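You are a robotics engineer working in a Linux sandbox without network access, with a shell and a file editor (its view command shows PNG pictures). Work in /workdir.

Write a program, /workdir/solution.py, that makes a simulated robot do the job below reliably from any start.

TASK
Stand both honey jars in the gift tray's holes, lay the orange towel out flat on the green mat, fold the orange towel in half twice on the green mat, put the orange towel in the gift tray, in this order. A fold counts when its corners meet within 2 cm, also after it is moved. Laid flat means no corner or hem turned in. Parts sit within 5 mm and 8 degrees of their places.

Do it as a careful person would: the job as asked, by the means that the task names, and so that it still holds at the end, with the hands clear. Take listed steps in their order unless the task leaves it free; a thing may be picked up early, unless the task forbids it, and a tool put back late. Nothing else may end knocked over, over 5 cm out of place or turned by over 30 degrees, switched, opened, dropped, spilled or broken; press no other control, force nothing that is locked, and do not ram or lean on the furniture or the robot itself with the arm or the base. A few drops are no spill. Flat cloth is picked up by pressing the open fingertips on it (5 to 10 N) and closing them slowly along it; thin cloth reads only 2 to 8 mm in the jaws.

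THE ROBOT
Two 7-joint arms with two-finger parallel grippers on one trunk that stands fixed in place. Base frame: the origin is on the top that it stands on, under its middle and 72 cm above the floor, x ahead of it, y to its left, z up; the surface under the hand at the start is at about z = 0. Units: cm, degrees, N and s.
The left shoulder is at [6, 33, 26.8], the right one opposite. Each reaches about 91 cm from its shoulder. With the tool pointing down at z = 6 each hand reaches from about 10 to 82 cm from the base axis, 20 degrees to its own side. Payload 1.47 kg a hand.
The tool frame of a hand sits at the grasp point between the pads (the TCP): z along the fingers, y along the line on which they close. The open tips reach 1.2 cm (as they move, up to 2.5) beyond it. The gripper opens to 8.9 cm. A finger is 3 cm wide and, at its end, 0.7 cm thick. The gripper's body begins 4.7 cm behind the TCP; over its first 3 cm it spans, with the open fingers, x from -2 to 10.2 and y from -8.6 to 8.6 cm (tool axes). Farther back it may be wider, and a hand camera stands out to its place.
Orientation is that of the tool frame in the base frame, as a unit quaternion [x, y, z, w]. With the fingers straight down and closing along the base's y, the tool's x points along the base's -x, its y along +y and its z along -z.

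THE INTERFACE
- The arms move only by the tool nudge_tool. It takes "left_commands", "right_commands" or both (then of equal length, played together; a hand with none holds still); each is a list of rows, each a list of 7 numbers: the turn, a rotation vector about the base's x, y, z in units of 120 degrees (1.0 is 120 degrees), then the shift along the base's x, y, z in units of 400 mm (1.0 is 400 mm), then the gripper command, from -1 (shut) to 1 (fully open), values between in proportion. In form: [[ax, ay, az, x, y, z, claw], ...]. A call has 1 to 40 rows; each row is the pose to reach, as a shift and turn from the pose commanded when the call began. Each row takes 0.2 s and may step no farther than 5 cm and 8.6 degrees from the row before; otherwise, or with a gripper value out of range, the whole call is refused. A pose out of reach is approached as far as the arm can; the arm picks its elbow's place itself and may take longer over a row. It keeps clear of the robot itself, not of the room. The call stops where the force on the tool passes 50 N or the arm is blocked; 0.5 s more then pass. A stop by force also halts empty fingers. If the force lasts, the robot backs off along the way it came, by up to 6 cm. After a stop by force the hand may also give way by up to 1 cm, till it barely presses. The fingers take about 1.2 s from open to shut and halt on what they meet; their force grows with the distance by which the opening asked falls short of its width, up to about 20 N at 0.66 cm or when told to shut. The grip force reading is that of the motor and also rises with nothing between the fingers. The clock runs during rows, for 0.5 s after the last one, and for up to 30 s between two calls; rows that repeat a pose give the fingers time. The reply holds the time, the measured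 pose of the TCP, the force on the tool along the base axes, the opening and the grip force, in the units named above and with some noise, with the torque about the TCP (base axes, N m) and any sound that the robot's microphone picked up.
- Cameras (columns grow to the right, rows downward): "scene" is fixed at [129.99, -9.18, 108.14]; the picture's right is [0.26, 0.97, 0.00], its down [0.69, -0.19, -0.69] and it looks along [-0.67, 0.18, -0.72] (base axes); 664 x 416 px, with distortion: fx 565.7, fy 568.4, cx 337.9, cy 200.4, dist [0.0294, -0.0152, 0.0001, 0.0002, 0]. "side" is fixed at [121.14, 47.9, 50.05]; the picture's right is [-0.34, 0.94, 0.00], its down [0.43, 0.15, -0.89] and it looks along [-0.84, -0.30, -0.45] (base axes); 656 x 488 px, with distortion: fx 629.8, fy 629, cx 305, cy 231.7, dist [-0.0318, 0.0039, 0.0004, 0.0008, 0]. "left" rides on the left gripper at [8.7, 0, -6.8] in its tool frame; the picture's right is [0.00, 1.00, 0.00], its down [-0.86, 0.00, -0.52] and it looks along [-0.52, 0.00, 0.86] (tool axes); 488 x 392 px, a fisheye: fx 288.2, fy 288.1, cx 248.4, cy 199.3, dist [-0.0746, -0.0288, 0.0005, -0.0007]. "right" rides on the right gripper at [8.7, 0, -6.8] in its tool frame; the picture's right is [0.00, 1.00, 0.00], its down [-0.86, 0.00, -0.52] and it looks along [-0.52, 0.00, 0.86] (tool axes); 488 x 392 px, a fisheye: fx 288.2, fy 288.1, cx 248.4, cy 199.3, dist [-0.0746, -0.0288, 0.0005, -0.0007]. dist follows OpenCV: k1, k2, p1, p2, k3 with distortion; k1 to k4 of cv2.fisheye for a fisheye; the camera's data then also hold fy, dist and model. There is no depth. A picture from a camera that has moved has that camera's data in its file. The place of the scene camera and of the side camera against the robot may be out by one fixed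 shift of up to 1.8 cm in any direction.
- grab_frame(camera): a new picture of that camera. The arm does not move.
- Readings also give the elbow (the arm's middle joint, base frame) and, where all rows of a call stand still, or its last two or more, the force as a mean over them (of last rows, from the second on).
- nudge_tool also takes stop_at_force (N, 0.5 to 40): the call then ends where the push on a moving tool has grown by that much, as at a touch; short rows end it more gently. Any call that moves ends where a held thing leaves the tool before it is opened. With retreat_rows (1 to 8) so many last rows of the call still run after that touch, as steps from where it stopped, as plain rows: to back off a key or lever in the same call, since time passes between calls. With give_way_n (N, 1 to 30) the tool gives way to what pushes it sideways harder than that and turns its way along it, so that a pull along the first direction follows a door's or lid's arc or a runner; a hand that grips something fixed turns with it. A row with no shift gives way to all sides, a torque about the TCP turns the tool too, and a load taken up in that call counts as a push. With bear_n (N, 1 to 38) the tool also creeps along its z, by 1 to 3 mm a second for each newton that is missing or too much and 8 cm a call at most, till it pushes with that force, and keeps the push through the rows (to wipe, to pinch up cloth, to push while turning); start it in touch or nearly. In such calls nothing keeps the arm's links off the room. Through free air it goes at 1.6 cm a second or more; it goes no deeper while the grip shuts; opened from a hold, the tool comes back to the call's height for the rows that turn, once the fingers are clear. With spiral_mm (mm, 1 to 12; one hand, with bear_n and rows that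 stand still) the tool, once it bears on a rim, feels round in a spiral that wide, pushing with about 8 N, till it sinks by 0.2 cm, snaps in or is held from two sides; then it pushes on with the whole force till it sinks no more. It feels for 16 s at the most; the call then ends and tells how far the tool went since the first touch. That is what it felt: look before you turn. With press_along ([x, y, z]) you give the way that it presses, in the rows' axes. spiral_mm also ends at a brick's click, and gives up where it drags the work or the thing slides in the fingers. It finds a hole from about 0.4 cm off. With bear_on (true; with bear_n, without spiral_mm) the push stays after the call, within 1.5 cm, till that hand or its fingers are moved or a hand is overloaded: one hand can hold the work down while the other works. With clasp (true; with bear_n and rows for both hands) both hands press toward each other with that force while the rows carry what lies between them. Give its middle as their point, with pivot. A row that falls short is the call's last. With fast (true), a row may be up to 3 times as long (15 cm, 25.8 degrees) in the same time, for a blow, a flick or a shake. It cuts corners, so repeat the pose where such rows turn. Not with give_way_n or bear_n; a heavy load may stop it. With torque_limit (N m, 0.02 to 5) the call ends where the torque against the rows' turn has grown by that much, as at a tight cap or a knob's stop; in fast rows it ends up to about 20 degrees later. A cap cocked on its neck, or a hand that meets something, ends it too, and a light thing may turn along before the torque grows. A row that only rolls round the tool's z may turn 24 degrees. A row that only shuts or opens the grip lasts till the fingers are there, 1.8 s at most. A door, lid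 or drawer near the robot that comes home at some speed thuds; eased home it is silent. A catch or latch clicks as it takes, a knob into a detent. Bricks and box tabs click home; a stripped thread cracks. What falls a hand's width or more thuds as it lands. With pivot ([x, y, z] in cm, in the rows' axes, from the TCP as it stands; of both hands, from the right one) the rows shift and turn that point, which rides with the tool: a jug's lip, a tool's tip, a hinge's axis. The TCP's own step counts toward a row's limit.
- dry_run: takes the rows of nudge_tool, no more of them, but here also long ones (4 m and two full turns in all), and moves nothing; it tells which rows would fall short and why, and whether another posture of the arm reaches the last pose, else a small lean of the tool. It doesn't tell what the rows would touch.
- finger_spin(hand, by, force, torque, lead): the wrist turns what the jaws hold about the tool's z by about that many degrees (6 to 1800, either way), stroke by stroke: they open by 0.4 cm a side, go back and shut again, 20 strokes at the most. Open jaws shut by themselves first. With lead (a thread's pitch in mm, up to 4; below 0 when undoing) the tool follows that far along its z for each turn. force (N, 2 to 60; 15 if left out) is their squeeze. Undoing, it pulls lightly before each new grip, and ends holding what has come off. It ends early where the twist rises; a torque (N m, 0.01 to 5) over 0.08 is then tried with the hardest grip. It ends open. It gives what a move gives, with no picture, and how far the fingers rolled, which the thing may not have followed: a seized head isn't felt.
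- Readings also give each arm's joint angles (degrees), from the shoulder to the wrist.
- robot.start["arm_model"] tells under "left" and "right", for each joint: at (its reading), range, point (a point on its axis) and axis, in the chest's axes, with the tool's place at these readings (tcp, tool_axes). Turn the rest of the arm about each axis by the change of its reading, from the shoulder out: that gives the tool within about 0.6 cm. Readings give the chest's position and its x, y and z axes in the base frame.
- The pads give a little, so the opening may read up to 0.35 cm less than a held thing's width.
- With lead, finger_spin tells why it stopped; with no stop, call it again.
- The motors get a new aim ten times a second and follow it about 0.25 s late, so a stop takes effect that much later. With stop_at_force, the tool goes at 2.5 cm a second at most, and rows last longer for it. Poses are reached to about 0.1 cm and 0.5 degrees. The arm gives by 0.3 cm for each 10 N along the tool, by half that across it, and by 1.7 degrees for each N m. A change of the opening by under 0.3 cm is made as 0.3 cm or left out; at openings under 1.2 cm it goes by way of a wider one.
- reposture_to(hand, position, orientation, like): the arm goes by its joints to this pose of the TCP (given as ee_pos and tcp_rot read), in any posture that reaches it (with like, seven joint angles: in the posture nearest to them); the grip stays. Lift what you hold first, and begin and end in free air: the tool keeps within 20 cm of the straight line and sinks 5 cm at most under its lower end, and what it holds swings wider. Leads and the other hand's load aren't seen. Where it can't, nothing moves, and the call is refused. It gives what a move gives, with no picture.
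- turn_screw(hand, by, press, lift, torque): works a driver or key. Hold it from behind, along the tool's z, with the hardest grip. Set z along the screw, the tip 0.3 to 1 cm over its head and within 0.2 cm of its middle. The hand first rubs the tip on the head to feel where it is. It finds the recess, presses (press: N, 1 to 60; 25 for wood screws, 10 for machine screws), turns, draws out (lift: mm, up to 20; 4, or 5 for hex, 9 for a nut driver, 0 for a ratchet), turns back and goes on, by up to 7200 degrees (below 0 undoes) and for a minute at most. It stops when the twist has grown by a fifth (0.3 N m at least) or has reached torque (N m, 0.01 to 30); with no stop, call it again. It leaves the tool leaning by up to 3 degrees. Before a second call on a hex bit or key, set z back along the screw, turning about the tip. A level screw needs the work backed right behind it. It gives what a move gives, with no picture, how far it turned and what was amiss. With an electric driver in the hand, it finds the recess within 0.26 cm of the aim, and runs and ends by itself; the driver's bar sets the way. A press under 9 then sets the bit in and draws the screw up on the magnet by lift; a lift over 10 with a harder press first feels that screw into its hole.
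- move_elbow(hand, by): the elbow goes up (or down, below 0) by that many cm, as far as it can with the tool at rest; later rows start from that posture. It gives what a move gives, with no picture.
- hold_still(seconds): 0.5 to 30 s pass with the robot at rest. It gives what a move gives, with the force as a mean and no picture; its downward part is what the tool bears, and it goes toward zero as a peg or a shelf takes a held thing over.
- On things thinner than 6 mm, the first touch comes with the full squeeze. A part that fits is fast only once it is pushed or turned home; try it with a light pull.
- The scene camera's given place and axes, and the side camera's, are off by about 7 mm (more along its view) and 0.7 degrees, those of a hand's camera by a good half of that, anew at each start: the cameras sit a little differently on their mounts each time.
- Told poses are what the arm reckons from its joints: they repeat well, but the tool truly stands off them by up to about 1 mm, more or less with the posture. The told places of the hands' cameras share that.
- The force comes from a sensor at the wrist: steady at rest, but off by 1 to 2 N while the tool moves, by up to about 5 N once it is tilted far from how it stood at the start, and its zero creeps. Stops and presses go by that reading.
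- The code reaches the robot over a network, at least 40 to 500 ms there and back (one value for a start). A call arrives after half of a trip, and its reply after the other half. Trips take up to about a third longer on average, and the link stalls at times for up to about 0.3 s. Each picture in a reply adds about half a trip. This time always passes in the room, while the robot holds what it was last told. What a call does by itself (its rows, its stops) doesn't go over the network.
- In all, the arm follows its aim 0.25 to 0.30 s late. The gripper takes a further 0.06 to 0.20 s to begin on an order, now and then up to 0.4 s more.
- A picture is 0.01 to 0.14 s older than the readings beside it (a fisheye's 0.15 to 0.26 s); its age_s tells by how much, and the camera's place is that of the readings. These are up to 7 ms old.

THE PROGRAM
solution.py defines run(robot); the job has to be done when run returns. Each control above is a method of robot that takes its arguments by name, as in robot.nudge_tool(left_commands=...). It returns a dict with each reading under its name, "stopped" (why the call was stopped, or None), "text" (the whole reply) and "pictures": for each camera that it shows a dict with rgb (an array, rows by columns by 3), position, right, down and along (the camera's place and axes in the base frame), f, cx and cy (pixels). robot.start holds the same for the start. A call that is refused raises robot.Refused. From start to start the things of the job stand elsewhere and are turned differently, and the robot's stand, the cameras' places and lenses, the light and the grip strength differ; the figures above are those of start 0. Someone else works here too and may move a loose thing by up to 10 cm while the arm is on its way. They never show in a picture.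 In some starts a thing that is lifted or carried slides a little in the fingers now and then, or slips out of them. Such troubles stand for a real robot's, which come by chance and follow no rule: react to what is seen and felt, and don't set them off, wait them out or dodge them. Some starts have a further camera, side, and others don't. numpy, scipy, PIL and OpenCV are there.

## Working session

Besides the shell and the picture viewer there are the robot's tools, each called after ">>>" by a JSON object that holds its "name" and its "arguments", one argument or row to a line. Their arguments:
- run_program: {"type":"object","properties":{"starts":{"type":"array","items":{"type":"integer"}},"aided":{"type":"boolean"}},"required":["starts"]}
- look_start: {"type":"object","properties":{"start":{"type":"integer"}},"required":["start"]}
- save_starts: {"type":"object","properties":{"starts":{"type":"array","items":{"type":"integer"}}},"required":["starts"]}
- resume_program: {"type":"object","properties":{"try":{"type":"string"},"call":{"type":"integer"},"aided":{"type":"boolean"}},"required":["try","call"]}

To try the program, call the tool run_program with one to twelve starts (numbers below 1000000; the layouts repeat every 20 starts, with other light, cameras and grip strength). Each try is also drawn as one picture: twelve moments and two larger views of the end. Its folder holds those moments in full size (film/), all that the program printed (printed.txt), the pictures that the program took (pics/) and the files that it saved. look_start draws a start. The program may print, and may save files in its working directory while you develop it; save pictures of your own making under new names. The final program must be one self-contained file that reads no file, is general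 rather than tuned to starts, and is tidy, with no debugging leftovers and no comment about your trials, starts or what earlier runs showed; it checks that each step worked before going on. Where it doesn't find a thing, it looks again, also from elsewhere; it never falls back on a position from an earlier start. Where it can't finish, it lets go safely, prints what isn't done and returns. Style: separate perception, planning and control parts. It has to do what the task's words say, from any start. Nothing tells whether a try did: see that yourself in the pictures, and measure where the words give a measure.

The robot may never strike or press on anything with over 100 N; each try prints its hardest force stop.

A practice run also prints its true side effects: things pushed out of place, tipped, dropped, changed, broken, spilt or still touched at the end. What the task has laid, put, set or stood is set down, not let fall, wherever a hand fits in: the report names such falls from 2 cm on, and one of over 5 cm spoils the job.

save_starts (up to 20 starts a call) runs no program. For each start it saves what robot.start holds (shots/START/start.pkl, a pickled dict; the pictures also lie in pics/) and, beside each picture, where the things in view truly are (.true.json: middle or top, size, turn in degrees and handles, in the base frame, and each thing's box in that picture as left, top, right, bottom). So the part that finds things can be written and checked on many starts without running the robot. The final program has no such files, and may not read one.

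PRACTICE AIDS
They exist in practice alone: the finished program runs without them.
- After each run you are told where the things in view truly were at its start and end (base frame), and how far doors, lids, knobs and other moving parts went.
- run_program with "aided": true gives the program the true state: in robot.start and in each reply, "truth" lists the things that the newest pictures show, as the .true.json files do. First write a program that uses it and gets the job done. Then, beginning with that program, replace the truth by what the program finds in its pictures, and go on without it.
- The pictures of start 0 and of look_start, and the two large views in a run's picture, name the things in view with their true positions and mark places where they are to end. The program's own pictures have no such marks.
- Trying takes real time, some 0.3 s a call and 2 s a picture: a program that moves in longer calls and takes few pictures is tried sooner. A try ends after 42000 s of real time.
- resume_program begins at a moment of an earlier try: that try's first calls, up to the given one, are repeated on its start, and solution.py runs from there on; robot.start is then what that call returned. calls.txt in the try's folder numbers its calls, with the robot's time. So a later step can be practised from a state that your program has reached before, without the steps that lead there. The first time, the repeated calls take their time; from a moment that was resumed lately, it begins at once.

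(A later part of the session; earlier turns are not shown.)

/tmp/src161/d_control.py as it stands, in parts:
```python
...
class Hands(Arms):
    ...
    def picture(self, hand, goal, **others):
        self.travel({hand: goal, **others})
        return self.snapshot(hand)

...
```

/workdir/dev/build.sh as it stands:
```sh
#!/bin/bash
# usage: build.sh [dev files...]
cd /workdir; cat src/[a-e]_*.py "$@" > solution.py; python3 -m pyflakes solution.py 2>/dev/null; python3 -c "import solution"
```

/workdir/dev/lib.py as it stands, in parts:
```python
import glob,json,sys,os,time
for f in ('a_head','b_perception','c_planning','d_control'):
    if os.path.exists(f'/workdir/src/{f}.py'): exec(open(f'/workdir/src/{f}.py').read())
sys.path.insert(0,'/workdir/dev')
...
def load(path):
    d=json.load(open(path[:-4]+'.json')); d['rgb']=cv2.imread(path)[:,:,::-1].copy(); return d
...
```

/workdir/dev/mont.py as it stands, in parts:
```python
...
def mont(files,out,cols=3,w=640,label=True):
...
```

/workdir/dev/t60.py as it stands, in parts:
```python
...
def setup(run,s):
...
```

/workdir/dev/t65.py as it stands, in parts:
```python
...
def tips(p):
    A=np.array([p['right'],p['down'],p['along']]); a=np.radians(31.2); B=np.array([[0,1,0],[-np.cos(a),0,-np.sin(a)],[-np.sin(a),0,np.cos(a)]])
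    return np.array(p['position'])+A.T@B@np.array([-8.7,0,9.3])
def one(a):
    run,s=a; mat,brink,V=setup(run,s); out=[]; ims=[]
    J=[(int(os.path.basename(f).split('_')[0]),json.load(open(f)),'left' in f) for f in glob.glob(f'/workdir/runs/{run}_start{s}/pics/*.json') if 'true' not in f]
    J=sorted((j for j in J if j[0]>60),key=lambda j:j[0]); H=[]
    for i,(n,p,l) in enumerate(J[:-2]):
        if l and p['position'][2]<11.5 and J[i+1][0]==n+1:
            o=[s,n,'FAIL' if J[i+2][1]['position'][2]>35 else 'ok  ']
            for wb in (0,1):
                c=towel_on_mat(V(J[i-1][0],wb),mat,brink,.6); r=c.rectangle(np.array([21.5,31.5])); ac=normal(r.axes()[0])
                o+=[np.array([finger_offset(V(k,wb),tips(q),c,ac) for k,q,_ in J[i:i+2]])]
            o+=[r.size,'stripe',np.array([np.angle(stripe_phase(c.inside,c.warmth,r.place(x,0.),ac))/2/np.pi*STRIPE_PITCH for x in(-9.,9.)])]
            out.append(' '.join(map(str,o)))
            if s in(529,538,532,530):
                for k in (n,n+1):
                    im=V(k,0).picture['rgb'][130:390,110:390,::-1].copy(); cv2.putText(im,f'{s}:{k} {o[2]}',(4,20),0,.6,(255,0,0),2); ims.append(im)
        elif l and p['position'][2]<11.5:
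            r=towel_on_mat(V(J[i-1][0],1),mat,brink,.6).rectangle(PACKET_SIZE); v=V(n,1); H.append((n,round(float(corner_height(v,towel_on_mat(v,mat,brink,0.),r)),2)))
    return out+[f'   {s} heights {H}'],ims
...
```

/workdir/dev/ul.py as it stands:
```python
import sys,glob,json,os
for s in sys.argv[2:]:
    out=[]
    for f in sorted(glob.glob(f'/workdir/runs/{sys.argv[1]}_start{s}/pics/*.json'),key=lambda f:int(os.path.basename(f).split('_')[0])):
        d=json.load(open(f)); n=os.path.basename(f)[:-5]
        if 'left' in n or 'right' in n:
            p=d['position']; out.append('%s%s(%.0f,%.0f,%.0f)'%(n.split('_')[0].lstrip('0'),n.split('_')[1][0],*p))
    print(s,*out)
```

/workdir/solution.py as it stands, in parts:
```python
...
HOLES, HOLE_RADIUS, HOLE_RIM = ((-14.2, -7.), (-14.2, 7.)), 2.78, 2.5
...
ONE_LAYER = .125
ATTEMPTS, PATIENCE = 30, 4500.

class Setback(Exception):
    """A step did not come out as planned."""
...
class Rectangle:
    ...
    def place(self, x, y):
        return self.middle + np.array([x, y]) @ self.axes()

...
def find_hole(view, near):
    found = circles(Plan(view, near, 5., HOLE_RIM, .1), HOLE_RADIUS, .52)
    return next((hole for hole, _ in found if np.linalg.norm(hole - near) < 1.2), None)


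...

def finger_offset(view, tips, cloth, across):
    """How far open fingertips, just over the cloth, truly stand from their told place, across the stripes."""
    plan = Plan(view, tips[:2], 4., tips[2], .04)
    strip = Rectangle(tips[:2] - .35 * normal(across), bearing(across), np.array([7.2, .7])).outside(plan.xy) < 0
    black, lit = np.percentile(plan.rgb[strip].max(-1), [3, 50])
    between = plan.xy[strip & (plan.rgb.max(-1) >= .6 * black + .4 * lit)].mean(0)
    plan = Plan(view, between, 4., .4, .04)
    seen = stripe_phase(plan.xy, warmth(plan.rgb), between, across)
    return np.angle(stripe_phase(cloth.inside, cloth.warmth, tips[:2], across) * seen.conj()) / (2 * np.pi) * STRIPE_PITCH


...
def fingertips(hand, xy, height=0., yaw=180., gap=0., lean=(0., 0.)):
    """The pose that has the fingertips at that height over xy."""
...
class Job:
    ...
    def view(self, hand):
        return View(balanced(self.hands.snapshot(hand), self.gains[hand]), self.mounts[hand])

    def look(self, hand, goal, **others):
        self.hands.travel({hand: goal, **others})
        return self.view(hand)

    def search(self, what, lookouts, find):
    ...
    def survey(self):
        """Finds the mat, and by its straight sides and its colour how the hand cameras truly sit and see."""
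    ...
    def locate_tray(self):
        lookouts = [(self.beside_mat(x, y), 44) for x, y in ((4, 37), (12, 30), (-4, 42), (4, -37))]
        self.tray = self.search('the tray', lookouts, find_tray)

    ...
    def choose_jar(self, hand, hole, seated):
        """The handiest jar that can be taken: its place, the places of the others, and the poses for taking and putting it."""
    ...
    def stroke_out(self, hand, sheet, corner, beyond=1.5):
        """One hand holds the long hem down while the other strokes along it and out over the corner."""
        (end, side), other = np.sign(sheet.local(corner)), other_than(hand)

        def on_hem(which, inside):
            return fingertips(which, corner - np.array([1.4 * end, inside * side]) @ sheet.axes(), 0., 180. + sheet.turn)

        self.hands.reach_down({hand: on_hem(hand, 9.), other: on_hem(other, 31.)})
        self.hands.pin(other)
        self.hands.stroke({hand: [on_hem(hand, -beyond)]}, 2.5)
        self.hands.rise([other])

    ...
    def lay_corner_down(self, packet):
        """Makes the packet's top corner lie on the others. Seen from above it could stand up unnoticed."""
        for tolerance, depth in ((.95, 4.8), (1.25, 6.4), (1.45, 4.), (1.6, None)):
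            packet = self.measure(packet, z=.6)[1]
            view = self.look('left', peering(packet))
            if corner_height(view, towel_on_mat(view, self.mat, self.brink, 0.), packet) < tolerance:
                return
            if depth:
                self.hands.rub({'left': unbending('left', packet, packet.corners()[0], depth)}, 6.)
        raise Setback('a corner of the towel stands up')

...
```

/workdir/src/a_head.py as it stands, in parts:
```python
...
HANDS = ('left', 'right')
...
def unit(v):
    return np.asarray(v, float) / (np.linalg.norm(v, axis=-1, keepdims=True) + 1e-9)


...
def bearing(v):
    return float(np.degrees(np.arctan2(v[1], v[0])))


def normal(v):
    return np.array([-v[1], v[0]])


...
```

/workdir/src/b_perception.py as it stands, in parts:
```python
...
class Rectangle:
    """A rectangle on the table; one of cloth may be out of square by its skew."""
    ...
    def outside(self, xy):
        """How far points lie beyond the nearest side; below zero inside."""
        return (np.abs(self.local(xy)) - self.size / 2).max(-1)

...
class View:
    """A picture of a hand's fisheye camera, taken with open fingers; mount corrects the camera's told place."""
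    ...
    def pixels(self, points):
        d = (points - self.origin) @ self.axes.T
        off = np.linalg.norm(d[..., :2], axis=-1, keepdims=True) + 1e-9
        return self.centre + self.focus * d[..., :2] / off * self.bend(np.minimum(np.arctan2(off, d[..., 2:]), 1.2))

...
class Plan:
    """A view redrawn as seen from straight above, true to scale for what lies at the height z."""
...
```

View /workdir/dev/m.png

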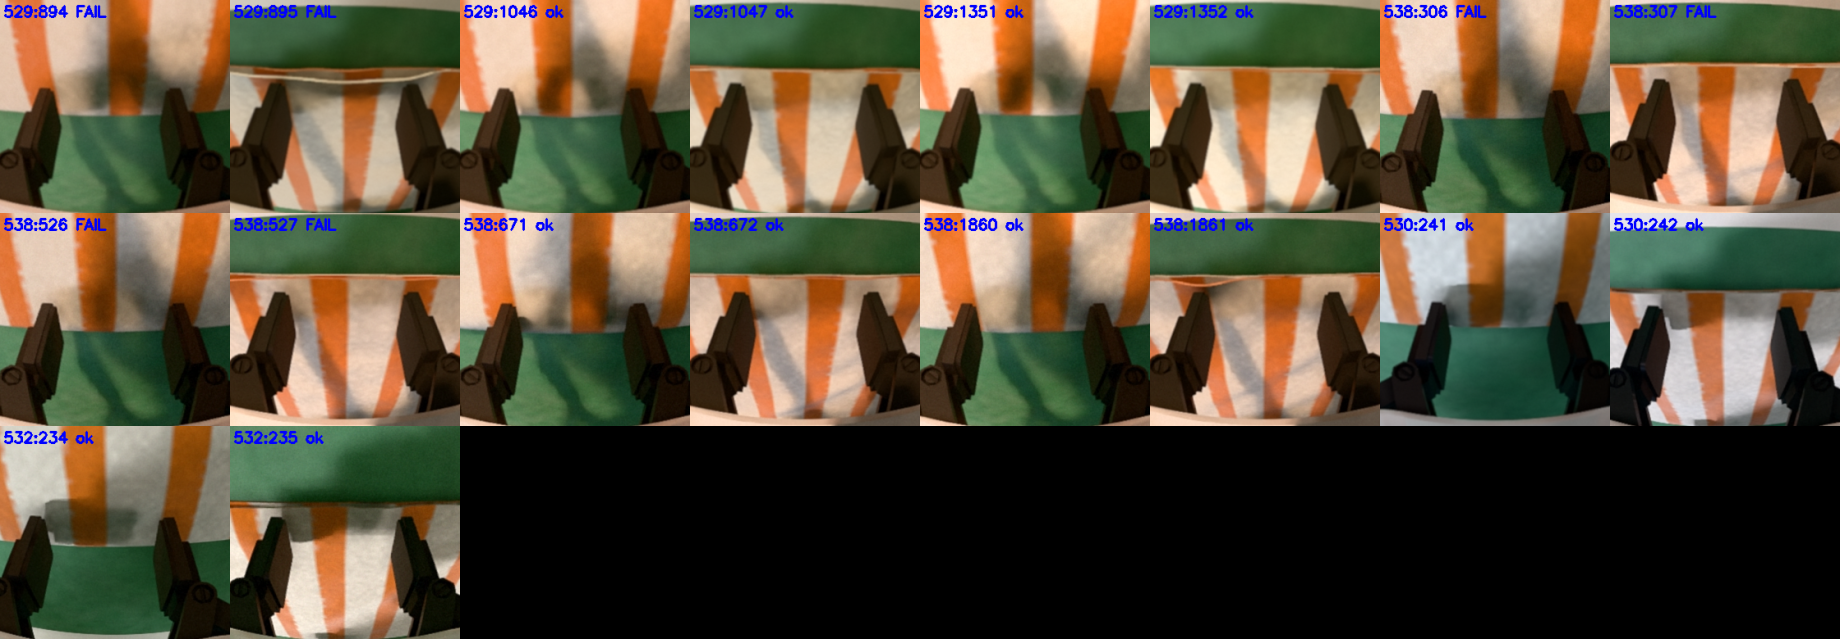

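```bash
cd /workdir; cat > dev/t66.py <<'E'
exec(open('/workdir/dev/t65.py').read().split("def one(a)")[0])
ims=[]
for s,N in ((529,(894,1046,1351,895,1047,1352)),(538,(306,526,671,1860,307,527,672,1861)),(534,(321,322)),(531,(379,380)),(532,(234,235))):
    mat,brink,V=setup(161,s)
    for n in N:
        v=V(n,1); t=tips(v.picture); ac=unit(-np.array(v.picture['right'][:2])); ac*=np.sign(ac[1])
        plan = Plan(v, t[:2], 4., t[2], .04); R=Rectangle(t[:2] - .35 * normal(ac), bearing(ac), np.array([7.2, .7]))
        strip = R.outside(plan.xy) < 0; b=plan.rgb.max(-1)
        black, lit = np.percentile(b[strip], [3, 50]); u=(plan.xy-t[:2])@ac
        print(s,n,[round(float(u[strip&(b>=(1-k)*black+k*lit)].mean()),2) for k in (.4,.3,.2,.15)],[int(np.median(b[strip&(abs(u-x)<.1)])) for x in np.arange(-3.4,3.5,.2)])
    if s==534:
        for n in (358,360,368,370,372,421):
            try: v=V(n,1)
            except IndexError: continue
            im=v.picture['rgb'][:,:,::-1].copy(); cv2.putText(im,f'{s}:{n}',(4,20),0,.6,(255,0,0),2); ims.append(im)
mont(ims,'/workdir/dev/m.png',3,560)
E
python3 dev/t66.py; python3 dev/ul.py 161 534 | tail -c 520
```

```text
529 894 [0.2, 0.2, 0.18, 0.17] [28, 28, 47, 58, 62, 66, 67, 66, 61, 66, 69, 78, 99, 105, 105, 103, 95, 78, 65, 66, 67, 75, 88, 103, 120, 136, 143, 156, 163, 162, 158, 155, 149, 78, 53]
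529 1046 [0.15, 0.2, 0.2, 0.2] [33, 35, 61, 67, 77, 80, 81, 74, 71, 71, 70, 73, 87, 122, 151, 160, 159, 154, 150, 134, 106, 86, 83, 84, 90, 109, 135, 171, 183, 193, 199, 195, 193, 143, 55]
529 1351 [0.2, 0.21, 0.21, 0.2] [36, 37, 67, 81, 84, 90, 85, 80, 76, 74, 72, 78, 105, 126, 135, 138, 132, 124, 107, 83, 70, 66, 72, 86, 107, 128, 147, 162, 174, 185, 188, 184, 178, 111, 61]
529 895 [0.04, 0.04, -0.01, -0.06] [28, 39, 45, 109, 125, 132, 139, 141, 141, 136, 134, 131, 124, 120, 119, 121, 124, 130, 135, 131, 123, 123, 122, 121, 120, 123, 123, 121, 118, 112, 103, 96, 87, 34, 30]
529 1047 [0.07, 0.08, 0.06, 0.06] [31, 45, 51, 134, 143, 152, 162, 163, 161, 159, 161, 160, 167, 170, 167, 167, 163, 156, 159, 158, 155, 154, 154, 149, 146, 148, 155, 151, 149, 144, 140, 136, 126, 45, 42]
529 1352 [0.09, 0.08, 0.07, 0.0] [35, 51, 58, 150, 160, 166, 172, 178, 180, 175, 176, 176, 175, 173, 171, 178, 179, 175, 173, 173, 173, 173, 169, 165, 160, 159, 163, 158, 155, 153, 144, 135, 127, 49, 45]
538 306 [0.05, 0.11, 0.2, 0.21] [30, 31, 57, 63, 68, 70, 73, 73, 75, 71, 77, 106, 119, 124, 122, 119, 116, 114, 102, 92, 90, 91, 93, 107, 129, 150, 168, 178, 184, 184, 186, 183, 56, 47, 48]
538 526 [0.17, 0.24, 0.27, 0.27] [26, 26, 52, 60, 66, 71, 69, 69, 73, 82, 103, 116, 117, 117, 118, 114, 106, 98, 89, 81, 82, 91, 108, 122, 133, 145, 159, 165, 177, 175, 166, 161, 51, 50, 52]
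538 671 [0.64, 0.51, 0.29, 0.28] [26, 29, 47, 52, 53, 48, 48, 48, 59, 73, 95, 119, 135, 145, 147, 147, 143, 138, 126, 106, 95, 94, 96, 107, 131, 151, 166, 181, 192, 197, 191, 179, 82, 51, 54]
538 1860 [0.15, 0.21, 0.22, 0.22] [28, 30, 53, 61, 67, 71, 73, 71, 77, 94, 118, 125, 129, 129, 129, 127, 115, 102, 100, 99, 102, 118, 143, 161, 169, 175, 185, 191, 187, 183, 176, 166, 68, 54, 56]
538 307 [0.02, 0.01, 0.01, 0.01] [38, 48, 74, 154, 157, 171, 175, 172, 172, 170, 166, 168, 169, 165, 166, 164, 158, 161, 162, 160, 157, 157, 154, 151, 152, 161, 161, 159, 155, 153, 149, 146, 88, 43, 36]
538 527 [-0.01, -0.01, -0.01, -0.02] [35, 49, 77, 157, 163, 170, 171, 166, 167, 162, 163, 167, 163, 161, 162, 163, 168, 163, 162, 162, 163, 164, 162, 161, 160, 156, 159, 161, 155, 148, 143, 137, 80, 42, 35]
538 672 [0.02, 0.01, 0.02, -0.05] [36, 48, 75, 148, 157, 160, 158, 157, 150, 151, 154, 152, 151, 148, 147, 149, 148, 152, 148, 142, 137, 138, 141, 141, 138, 140, 145, 149, 147, 140, 132, 127, 83, 36, 32]
538 1861 [-0.05, -0.05, -0.05, -0.05] [34, 44, 107, 138, 150, 159, 156, 152, 147, 144, 146, 148, 147, 146, 146, 149, 152, 153, 159, 160, 157, 155, 158, 161, 160, 154, 150, 151, 147, 134, 121, 116, 86, 38, 33]
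534 321 [-0.37, -0.34, -0.33, -0.32] [39, 67, 70, 79, 81, 77, 73, 69, 69, 68, 64, 65, 65, 63, 64, 61, 55, 67, 70, 70, 70, 71, 75, 76, 77, 74, 67, 69, 65, 51, 41, 21, 20, 20, 22]
534 322 [-0.1, -0.07, -0.07, -0.07] [5, 29, 88, 115, 119, 120, 126, 129, 120, 120, 118, 117, 116, 117, 115, 114, 112, 93, 89, 87, 84, 82, 82, 82, 80, 78, 76, 79, 74, 64, 53, 48, 30, 10, 8]
531 379 [-0.26, -0.23, -0.11, -0.07] [20, 22, 41, 47, 52, 50, 50, 50, 54, 55, 57, 63, 65, 64, 65, 65, 61, 69, 74, 75, 73, 73, 73, 74, 74, 72, 64, 54, 49, 42, 31, 23, 19, 22, 22]
531 380 [0.09, 0.09, 0.05, 0.05] [6, 22, 28, 71, 95, 103, 109, 111, 105, 110, 105, 113, 119, 126, 129, 132, 139, 145, 131, 109, 81, 74, 70, 69, 66, 64, 58, 50, 49, 47, 42, 41, 34, 29, 10]
532 234 [0.1, 0.1, 0.11, 0.09] [22, 20, 30, 92, 95, 99, 102, 105, 105, 90, 72, 71, 73, 71, 70, 69, 63, 69, 71, 70, 70, 70, 71, 71, 70, 66, 62, 68, 68, 66, 62, 62, 63, 24, 23]
532 235 [-0.02, 0.01, 0.02, 0.02] [10, 41, 45, 115, 121, 130, 141, 137, 133, 121, 112, 111, 111, 117, 124, 137, 133, 129, 121, 106, 92, 89, 88, 85, 82, 78, 79, 78, 73, 68, 63, 58, 47, 41, 18]
) 148l(36,6,36) 157r(36,8,36) 164l(36,6,36) 173r(36,8,36) 175r(36,8,36) 195l(36,4,36) 209r(36,8,36) 211r(36,8,36) 227r(34,-8,16) 232r(44,3,36) 248l(44,17,42) 260l(39,14,46) 262l(39,15,46) 278l(39,15,46) 284l(39,15,46) 291l(39,15,46) 293l(39,15,46) 311l(45,8,37) 318l(44,8,37) 321l(44,8,10) 322r(62,7,10) 339l(48,3,29) 358l(39,8,29) 360l(41,13,10) 368l(39,7,29) 370l(41,13,10) 372l(39,8,29) 383l(39,8,29) 394l(39,8,29) 404l(39,8,29) 415l(39,8,29) 417l(39,52,44) 419l(44,53,31) 421l(40,6,29) 441l(44,53,31) 453l(44,53,31)
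```

View /workdir/dev/m.png

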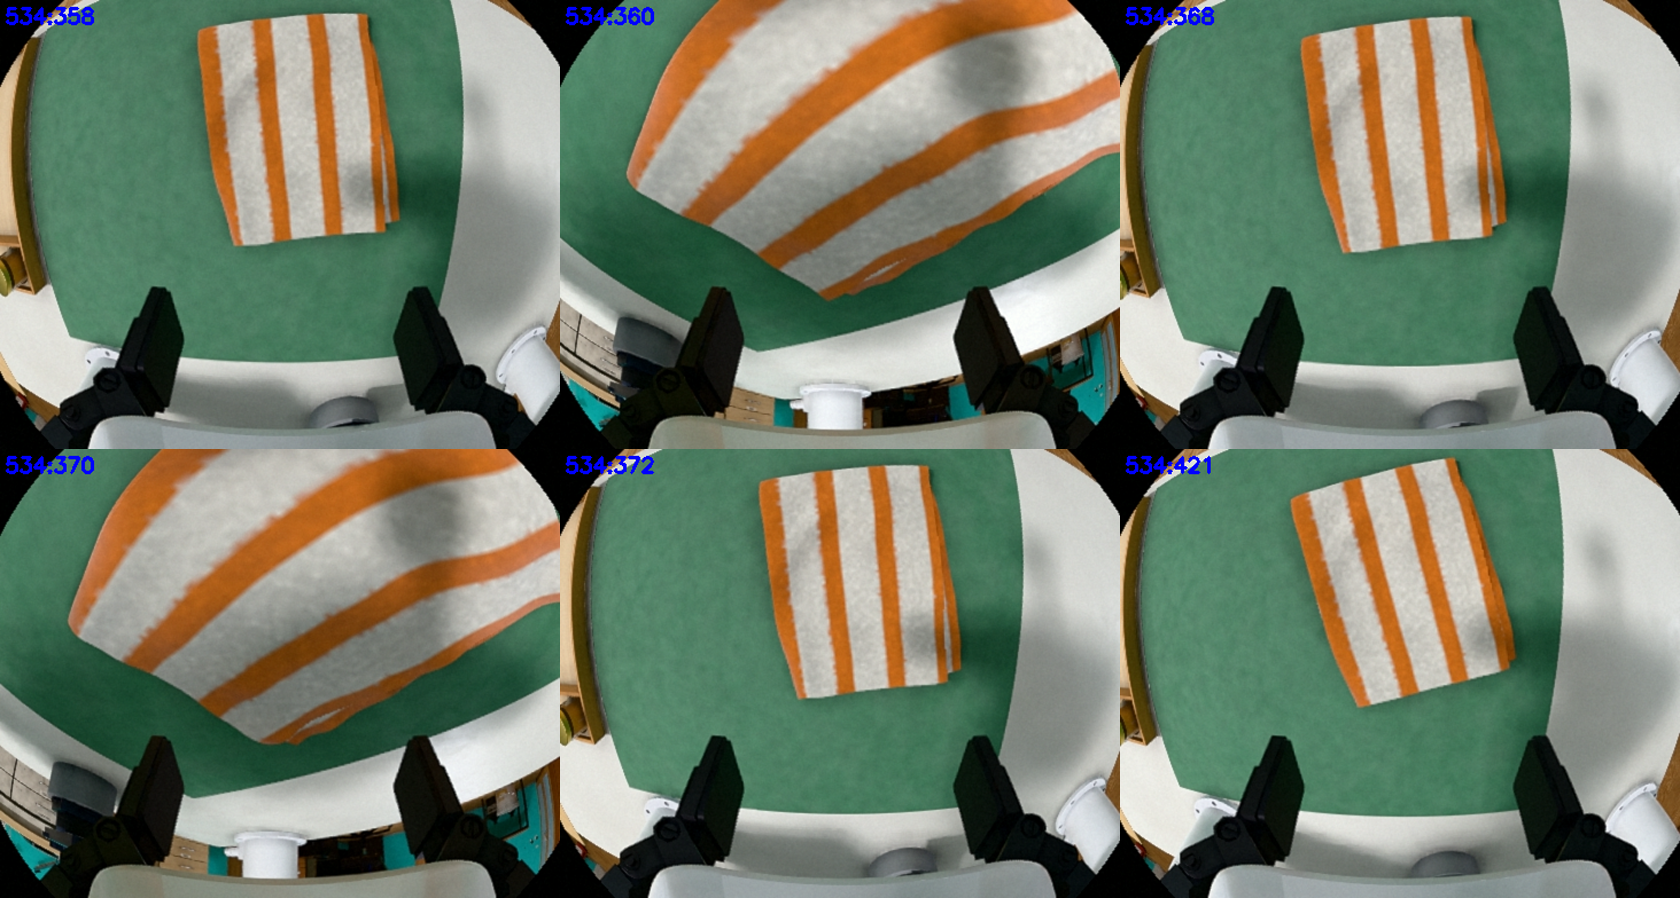

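```bash
cd /workdir; cat > dev/t67.py <<'E'
exec(open('/workdir/dev/t65.py').read().split("def one(a)")[0])
def prof(p,lo,hi,xs=np.linspace(-.7,0,12),dz=0.):
    """brightness along the closing line, in the tool's frame"""
    v=View(p); A=np.array([p['right'],p['down'],p['along']]); a=np.radians(31.2); B=np.array([[0,1,0],[-np.cos(a),0,-np.sin(a)],[-np.sin(a),0,np.cos(a)]]); R=A.T@B
    u=np.arange(lo,hi+.01,.04); P=np.stack(np.broadcast_arrays(-xs[:,None],u[None],dz),-1)@R.T+tips(p)
    return cv2.remap(np.float32(p['rgb']),np.float32(v.pixels(P)),None,cv2.INTER_LINEAR)
def one(d):
    J=[(int(os.path.basename(f).split('_')[0]),f[:-5]+'.png',json.load(open(f))['position'][2]) for f in glob.glob(d+'/pics/*t.json')]
    J=sorted(J); low=[(a,b) for a,b in zip(J,J[1:]) if a[2]<11.5 and b[2]<11.5 and b[0]==a[0]+1 and 'left' in a[1] and 'right' in b[1]]
    out=[]
    if not low: return out
    for k,h in enumerate(HANDS):
        hi=[j for j in J if h in j[1] and j[2]>29 and j[0]>0]; hi=hi[:3]+hi[-4:]
        if len(hi)<6 or not all(os.path.exists(j[1]) for j in hi): continue
        ref=[prof(load(j[1]),-6,6,dz=-1.4) for j in hi]
        for pair in low: out.append((d[-12:],h,pair[k][0],prof(load(pair[k][1]),-4,4),ref))
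    return out
D=sorted(glob.glob('/workdir/runs/1[3-6]*_start*'))[::-1]; seen={}
for d in D:
    if len(glob.glob(d+'/pics/*t.png'))>25: seen.setdefault(d.split('start')[1],d)
print(len(seen))
with Pool(2) as P: R=sum(P.map(one,list(seen.values())[:90],1),[])
pickle.dump(R,open('/tmp/prof.pkl','wb')); print(len(R))
E
time python3 dev/t67.py; cat > dev/t68.py <<'E'
import pickle,numpy as np,cv2
from scipy.ndimage import gaussian_filter1d as gf
R=pickle.load(open('/tmp/prof.pkl','rb')); u=np.arange(-4,4.01,.04); U=np.arange(-6,6.01,.04)
def old(im,k=.4):
    b=im.max(-1)[:,abs(u)<3.6]; bl,lit=np.percentile(b,[3,50]); return np.broadcast_to(u[abs(u)<3.6],b.shape)[b>=(1-k)*bl+k*lit].mean()
def sym(im,c=5,pw=1.,lo=2.4,hi=3.8,sg=1):
    g=gf(np.log(im.max(-1).mean(0)+c),sg,order=1)*(abs(u)>lo)*(abs(u)<hi)
    s=np.convolve(np.maximum(g,0)**pw*(u<0),np.maximum(-g,0)**pw*(u>0),'same'); return u[s.argmax()]/2
def side(im,k=.4):
    b=im.max(-1).mean(0); e=[]
    for bb in (b,b[::-1]):
        w=bb[(u>2.3)&(u<3.7)]; bl,lit=w.min(),np.median(w[:8]); e.append(np.mean(w>(1-k)*bl+k*lit)*1.4)
    return (e[0]-e[1])/2
def ref(ims):
    g=np.median([np.linalg.norm(gf(np.log(im.mean(0)+8),1,axis=0,order=1),axis=-1) for im in ims],0)*(abs(U)>3.8)*(abs(U)<5.6)
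    return U[np.convolve(g**2*(U<0),g**2*(U>0),'same').argmax()]/2
T=np.array([ref(r[4]) for r in R]); L=np.array([r[1]=='left' for r in R]); print('ref std',T.std())
F={'old':old,'sym':sym,'sym2':lambda i:sym(i,pw=2),'sym.5':lambda i:sym(i,pw=.5),'sym20':lambda i:sym(i,20),'sym20 s3':lambda i:sym(i,20,sg=3),'sym s3':lambda i:sym(i,sg=3),'sym s5':lambda i:sym(i,8,sg=5),'side':side}
O=np.array([old(r[3]) for r in R])
for n,f in F.items():
    E=np.array([f(r[3]) for r in R]); e=E-T
    print(n,*['| mean %.3f std %.3f >.12: %d max %.2f dOld %.3f'%(e[m].mean(),e[m].std(),(abs(e[m])>.12).sum(),abs(e[m]).max(),np.median((E-O)[m])) for m in (L,~L)])
for r,t,o in zip(R,T,O):
    if abs(o-t)>.12 or abs(sym(r[3],20)-t)>.12: print(*r[:3],'ref %.2f old %.2f sym %.2f'%(t,o,sym(r[3],20)))
E
python3 dev/t68.py
```

```text
107
144
ref std 0.22749639632202145
old | mean -0.019 std 0.163 >.12: 11 max 0.96 dOld 0.000 | mean 0.030 std 0.112 >.12: 8 max 0.81 dOld 0.000
sym | mean 0.021 std 0.094 >.12: 2 max 0.76 dOld 0.010 | mean -0.006 std 0.084 >.12: 4 max 0.60 dOld -0.018
sym2 | mean 0.020 std 0.094 >.12: 2 max 0.76 dOld 0.010 | mean -0.015 std 0.094 >.12: 7 max 0.60 dOld -0.018
sym.5 | mean 0.029 std 0.097 >.12: 4 max 0.76 dOld 0.011 | mean -0.015 std 0.095 >.12: 7 max 0.60 dOld -0.018
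sym20 | mean 0.021 std 0.094 >.12: 2 max 0.76 dOld 0.010 | mean -0.004 std 0.080 >.12: 3 max 0.60 dOld -0.018
sym20 s3 | mean -0.007 std 0.298 >.12: 3 max 2.38 dOld 0.010 | mean -0.011 std 0.087 >.12: 4 max 0.64 dOld -0.022
sym s3 | mean -0.006 std 0.298 >.12: 3 max 2.38 dOld 0.011 | mean -0.011 std 0.091 >.12: 5 max 0.64 dOld -0.020
sym s5 | mean 0.009 std 0.301 >.12: 4 max 2.38 dOld 0.032 | mean -0.009 std 0.094 >.12: 6 max 0.68 dOld -0.017
side | mean -0.011 std 0.131 >.12: 13 max 0.54 dOld 0.001 | mean -0.024 std 0.111 >.12: 12 max 0.56 dOld -0.028
161_start539 left 316 ref 0.24 old 0.08 sym 0.26
161_start538 left 526 ref -0.08 old -0.23 sym -0.08
161_start538 left 671 ref -0.08 old -0.73 sym -0.08
161_start538 left 1860 ref -0.08 old -0.37 sym -0.08
161_start538 right 672 ref 0.12 old 0.29 sym 0.12
161_start535 right 308 ref -0.32 old 0.49 sym 0.28
161_start532 left 234 ref -0.66 old -0.48 sym -0.64
161_start531 right 380 ref 0.30 old 0.47 sym 0.30
161_start529 left 894 ref -0.24 old -0.37 sym -0.26
156_start502 right 200 ref 0.54 old 0.33 sym 0.54
149_start336 right 484 ref 0.46 old 0.46 sym 0.24
149_start333 right 414 ref -0.16 old 0.02 sym -0.18
149_start329 right 201 ref 0.24 old 0.43 sym 0.26
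149_start329 right 391 ref 0.24 old 0.39 sym 0.26
149_start322 left 367 ref 0.04 old -0.01 sym 0.28
146_start316 right 293 ref -0.66 old -0.42 sym -0.58
146_start296 left 296 ref 0.28 old 0.43 sym 0.28
146_start283 left 248 ref 0.38 old 0.10 sym 0.38
144_start257 right 416 ref 0.40 old 0.39 sym 0.22
144_start250 left 234 ref -0.62 old 0.34 sym 0.14
144_start244 left 301 ref 0.42 old 0.03 sym 0.44
144_start241 left 195 ref -0.08 old -0.23 sym -0.10
real	0m8.059s
user	0m7.309s
sys	0m0.532s
```

```bash
cd /workdir; cat > dev/t69.py <<'E'
exec(open('/workdir/dev/t68.py').read().split("F={")[0])
def sym(im,c=20,lo=2.4,hi=3.8,sg=1,ch='max'):
    b=im.max(-1).mean(0) if ch=='max' else im.mean((0,2))
    g=(gf(np.log(b+c),sg,order=1) if sg else np.gradient(np.log(b+c)))*(abs(u)>lo)*(abs(u)<hi)
    s=np.convolve(np.maximum(g,0)*(u<0),np.maximum(-g,0)*(u>0),'same'); return u[s.argmax()]/2
O=np.array([old(r[3]) for r in R])
for ch in('max','mean'):
  for c in (10,20,40,80,300):
    for sg in (0,1):
        e=np.array([sym(r[3],c,2.,4.,sg,ch) for r in R])-T; print(ch,c,sg,(abs(e)>.08).sum(),(abs(e)>.12).sum(),np.sort(abs(e))[-7:].round(2),np.median((e+T-O)[L]).round(3),np.median((e+T-O)[~L]).round(3))
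E
python3 dev/t69.py
```

```text
ref std 0.22749639632202145
max 10 0 5 4 [0.06 0.06 0.1  0.22 0.22 0.84 0.98] 0.01 -0.015
max 10 1 6 5 [0.06 0.1  0.22 0.24 0.3  0.84 0.98] 0.01 -0.015
max 20 0 4 3 [0.04 0.06 0.06 0.1  0.22 0.84 0.98] 0.01 -0.014
max 20 1 5 4 [0.04 0.06 0.1  0.24 0.3  0.84 0.98] 0.01 -0.015
max 40 0 4 3 [0.04 0.06 0.06 0.1  0.22 0.84 0.98] 0.01 -0.014
max 40 1 5 4 [0.04 0.06 0.1  0.24 0.3  0.84 0.98] 0.01 -0.014
max 80 0 5 4 [0.04 0.06 0.1  0.22 0.22 0.84 0.98] 0.01 -0.015
max 80 1 6 5 [0.06 0.1  0.2  0.24 0.3  0.84 0.98] 0.01 -0.016
max 300 0 4 4 [0.04 0.04 0.04 0.22 0.22 0.84 0.98] 0.01 -0.016
max 300 1 5 5 [0.06 0.08 0.2  0.24 0.3  0.84 0.98] 0.01 -0.016
mean 10 0 8 5 [0.1  0.1  0.12 0.12 0.22 0.6  0.98] 0.009 -0.017
mean 10 1 8 5 [0.1  0.12 0.12 0.12 0.2  0.6  0.98] 0.008 -0.019
mean 20 0 8 5 [0.1  0.1  0.12 0.12 0.22 0.86 0.98] 0.009 -0.016
mean 20 1 8 5 [0.1  0.12 0.12 0.12 0.2  0.86 0.98] 0.009 -0.017
mean 40 0 8 5 [0.1  0.1  0.12 0.12 0.2  0.84 0.98] 0.009 -0.016
mean 40 1 9 5 [0.1  0.12 0.12 0.12 0.2  0.86 0.98] 0.011 -0.017
mean 80 0 8 4 [0.1  0.1  0.1  0.12 0.12 0.84 0.98] 0.011 -0.015
mean 80 1 11 6 [0.12 0.12 0.12 0.16 0.2  0.86 0.98] 0.011 -0.015
mean 300 0 13 7 [0.12 0.12 0.14 0.16 0.2  0.84 0.98] 0.011 -0.014
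mean 300 1 12 8 [0.12 0.14 0.14 0.16 0.2  0.86 0.98] 0.011 -0.015
```

```bash
cd /workdir; cat > /tmp/e2.py <<'E'
def sub(f,a,b,n=1):
    p=f'/workdir/src/{f}.py'; s=open(p).read(); assert s.count(a)==n,(a,s.count(a)); open(p,'w').write(s.replace(a,b))
sub('b_perception','''def finger_offset(view''','''def between_fingers(view, tips, across):
    """The place about which the edges of the two open fingertips are seen to mirror each other."""
    aside = np.linspace(-4., 4., 201)
    strip = tips + np.dstack(np.meshgrid(aside, np.linspace(-.7, 0., 12))) @ [[*across, 0.], [*normal(across), 0.]]
    rgb = cv2.remap(np.float32(view.picture['rgb']), np.float32(view.pixels(strip)), None, cv2.INTER_LINEAR)
    steps = np.gradient(np.log(rgb.max(-1).mean(0) + 25.))
    mirrored = np.convolve(np.maximum(steps, 0.) * (aside < -2.), np.maximum(-steps, 0.) * (aside > 2.), 'same')
    return tips[:2] + aside[mirrored.argmax()] / 2 * across


def finger_offset(view''')
sub('b_perception','''    plan = Plan(view, tips[:2], 4., tips[2], .04)
    strip = Rectangle(tips[:2] - .35 * normal(across), bearing(across), np.array([7.2, .7])).outside(plan.xy) < 0
    black, lit = np.percentile(plan.rgb[strip].max(-1), [3, 50])
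    between = plan.xy[strip & (plan.rgb.max(-1) >= .6 * black + .4 * lit)].mean(0)
''','''    between = between_fingers(view, tips, across)
''')
sub('e_job','((.95, 4.8), (1.25, 6.4), (1.45, 4.), (1.6, None))','((.95, 4.8), (1.15, 6.4), (1.3, 4.), (1.5, None))')
sub('e_job','''        def on_hem(which, inside):
            return fingertips(which, corner - np.array([1.4 * end, inside * side])''','''        def on_hem(which, inside, margin=1.4):
            return fingertips(which, corner - np.array([margin * end, inside * side])''')
sub('e_job','on_hem(other, 31.)','on_hem(other, 31., 2.1)')
sub('e_job','''    def look(self, hand, goal, **others):
''','''    def look(self, hand, goal, **others):
        if self.hands.readings['time'] > PATIENCE:
            raise Setback('it takes too long')
''')
sub('a_head','30, 4500.','30, 7000.')
E
python3 /tmp/e2.py && dev/build.sh && cp solution.py /tmp/final_c.py && python3 dev/t65.py | grep -v heights | cut -c1-48
cat > dev/t70.py <<'E'
import sys,glob,json,os,cv2,pickle,numpy as np
sys.path.insert(0,'/workdir'); import solution as S
for s in (528,537):
    F=iter([f for f in sorted(glob.glob(f'/workdir/runs/161_start{s}/pics/0*t.png')) if not os.path.basename(f).startswith('000')])
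    class R: start=pickle.load(open(f'/workdir/shots/{s%20}/start.pkl','rb'))
    j=S.Job(R); h=j.hands; h.travel=h.reposture=lambda *a,**k:None; h.can_follow=lambda w:True
    def snap(hand):
        f=next(F); assert hand in f; d=json.load(open(f[:-4]+'.json')); d['rgb']=cv2.imread(f)[:,:,::-1].copy(); return d
    h.snapshot=snap; j.survey(); j.locate_tray(); print(j.gains,S.find_hole(j.view('left'),j.tray.place(*S.HOLES[s==528])),j.choose_jar('left',j.tray.place(*S.HOLES[0]),[])[:2])
E
python3 dev/t70.py; sed -i 's/^ATTEMPTS, PATIENCE = 30, 7000\./ATTEMPTS, PATIENCE = 30, 1540./' solution.py; diff solution.py /tmp/final_c.py
```

```text
529 894 FAIL [0.15 0.22] [0.15 0.22] [21.54 31.5
529 1046 ok   [0.03 0.16] [0.03 0.16] [21.57 31.
529 1351 ok   [0.05 0.2 ] [0.05 0.2 ] [21.53 31.
538 306 FAIL [0.01 0.11] [0.01 0.11] [21.35 31.8
538 526 FAIL [0.08 0.2 ] [0.08 0.2 ] [21.43 31.7
538 671 ok   [0.06 0.24] [0.06 0.24] [21.2  31.5
538 1860 ok   [-0.04  0.09] [-0.04  0.09] [21.41
530 241 ok   [-0.1  -0.02] [-0.1  -0.02] [21.44 
531 379 ok   [-0.26 -0.07] [-0.26 -0.07] [21.46 
532 234 ok   [0.13 0.02] [0.13 0.02] [21.4  31.7
533 226 ok   [0.03 0.16] [0.03 0.16] [21.49 31.9
534 321 ok   [-0.26 -0.15] [-0.26 -0.15] [21.35 
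535 307 ok   [0.04 0.1 ] [0.04 0.09] [21.45 31.7
536 509 ok   [0.03 0.12] [0.03 0.12] [21.38 31.8
539 316 ok   [-0.05  0.12] [-0.05  0.12] [21.38 
505 341 ok   [-0.1   0.01] [-0.11  0.01] [21.45 
507 582 FAIL [-0.04  0.07] [-0.04  0.08] [21.42 
507 856 ok   [-0.01  0.11] [-0.    0.11] [21.51 
514 318 ok   [-0.03  0.09] [-0.03  0.09] [21.39 
{'left': array([0.8708316 , 1.        , 1.08791195]), 'right': array([0.94153306, 1.        , 1.04873295])} [25.06165985 54.90734902] (array([35.51436888, 29.5760286 ]), [array([33.89425632, 18.52416227])])
{'left': array([0.89483757, 1.        , 1.09935584]), 'right': array([0.89676512, 1.        , 1.10018023])} [ 9.8650438  46.09944276] (array([24.89361976, 31.48928666]), [array([18.63282346, 22.14770677])])
33c33
< ATTEMPTS, PATIENCE = 30, 1540.
---
> ATTEMPTS, PATIENCE = 30, 7000.
```

```bash
cd /workdir; diff solution.py /tmp/final_c.py; ls -d runs/162* 2>/dev/null
```

```text
33c33
< ATTEMPTS, PATIENCE = 30, 1540.
---
> ATTEMPTS, PATIENCE = 30, 7000.
```

```bash
cd /workdir; sed 's/^ATTEMPTS, PATIENCE = 30, 7000\./ATTEMPTS, PATIENCE = 30, 0./' /tmp/final_c.py > solution.py; head -2 runs/161_start532/calls.txt
```

```text
1 3.4 s reposture_to
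2 7.4 s reposture_to
```

>>> {"name": "resume_program", "arguments": {
  "try": "161_start532",
  "call": 1
}}

```text
start 532: the program ran to its end; ended at 15 s after 6 calls; force stops 0; side effects: none; picture: runs/162_start532/film.png
truly, at the start (base frame, cm): little honey jar middle [43.3, 15.0, 3.8], turned 74.0 degrees; little honey jar middle [38.2, 25.1, 3.8], turned 78.0 degrees; orange towel middle [49.5, -27.0, 2.1], its own corners [[38.7, -36.2, 0.6], [40.2, -27.8, 0.1], [61.4, -21.7, 0.7], [45.2, -31.2, 5.6]], 20% lying open; green mat top [40.0, 5.5, 0.0], turned 90.0 degrees; gift tray top [47.5, 43.0, 0.5], turned 90.0 degrees; gift tray middle [44.0, 43.0, 1.8], turned 90.0 degrees
truly, at the end (base frame, cm): little honey jar middle [43.3, 15.0, 3.8], turned 74.0 degrees; little honey jar middle [38.2, 25.1, 3.8], turned 78.0 degrees; orange towel middle [49.5, -27.0, 2.1], its own corners [[38.7, -36.2, 0.6], [40.2, -27.8, 0.1], [61.4, -21.7, 0.7], [45.2, -31.2, 5.6]], 20% lying open; green mat top [40.0, 5.5, 0.0], turned 90.0 degrees; gift tray top [47.5, 43.0, 0.5], turned 90.0 degrees; gift tray middle [44.0, 43.0, 1.8], turned 90.0 degrees
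Not done, because it takes too long: find the mat; stand both jars in the holes; lay the towel flat, fold it twice and put it in the tray
```

```bash
cd /workdir; cp /tmp/final_c.py solution.py
```

```text
(no output)
```

```bash
cd /workdir; sed 's/^ATTEMPTS, PATIENCE = 30, 7000\./ATTEMPTS, PATIENCE = 30, 0./' /tmp/final_c.py > solution.py
```

```text
(no output)
```

>>> {"name": "resume_program", "arguments": {
  "try": "161_start532",
  "call": 1
}}

```text
start 532: the program ran to its end; ended at 15 s after 6 calls; force stops 0; side effects: none; picture: runs/163_start532/film.png
truly, at the start (base frame, cm): little honey jar middle [43.3, 15.0, 3.8], turned 74.0 degrees; little honey jar middle [38.2, 25.1, 3.8], turned 78.0 degrees; orange towel middle [49.5, -27.0, 2.1], its own corners [[38.7, -36.2, 0.6], [40.2, -27.8, 0.1], [61.4, -21.7, 0.7], [45.2, -31.2, 5.6]], 20% lying open; green mat top [40.0, 5.5, 0.0], turned 90.0 degrees; gift tray top [47.5, 43.0, 0.5], turned 90.0 degrees; gift tray middle [44.0, 43.0, 1.8], turned 90.0 degrees
truly, at the end (base frame, cm): little honey jar middle [43.3, 15.0, 3.8], turned 74.0 degrees; little honey jar middle [38.2, 25.1, 3.8], turned 78.0 degrees; orange towel middle [49.5, -27.0, 2.1], its own corners [[38.7, -36.2, 0.6], [40.2, -27.8, 0.1], [61.4, -21.7, 0.7], [45.2, -31.2, 5.6]], 20% lying open; green mat top [40.0, 5.5, 0.0], turned 90.0 degrees; gift tray top [47.5, 43.0, 0.5], turned 90.0 degrees; gift tray middle [44.0, 43.0, 1.8], turned 90.0 degrees
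Not done, because it takes too long: find the mat; stand both jars in the holes; lay the towel flat, fold it twice and put it in the tray
```

```bash
cd /workdir; cp /tmp/final_c.py solution.py
```

```text
(no output)
```

```bash
cd /workdir; sed 's/^ATTEMPTS, PATIENCE = 30, 7000\./ATTEMPTS, PATIENCE = 30, 1600./' /tmp/final_c.py > solution.py; diff solution.py /tmp/final_c.py
```

```text
33c33
< ATTEMPTS, PATIENCE = 30, 1600.
---
> ATTEMPTS, PATIENCE = 30, 7000.
```

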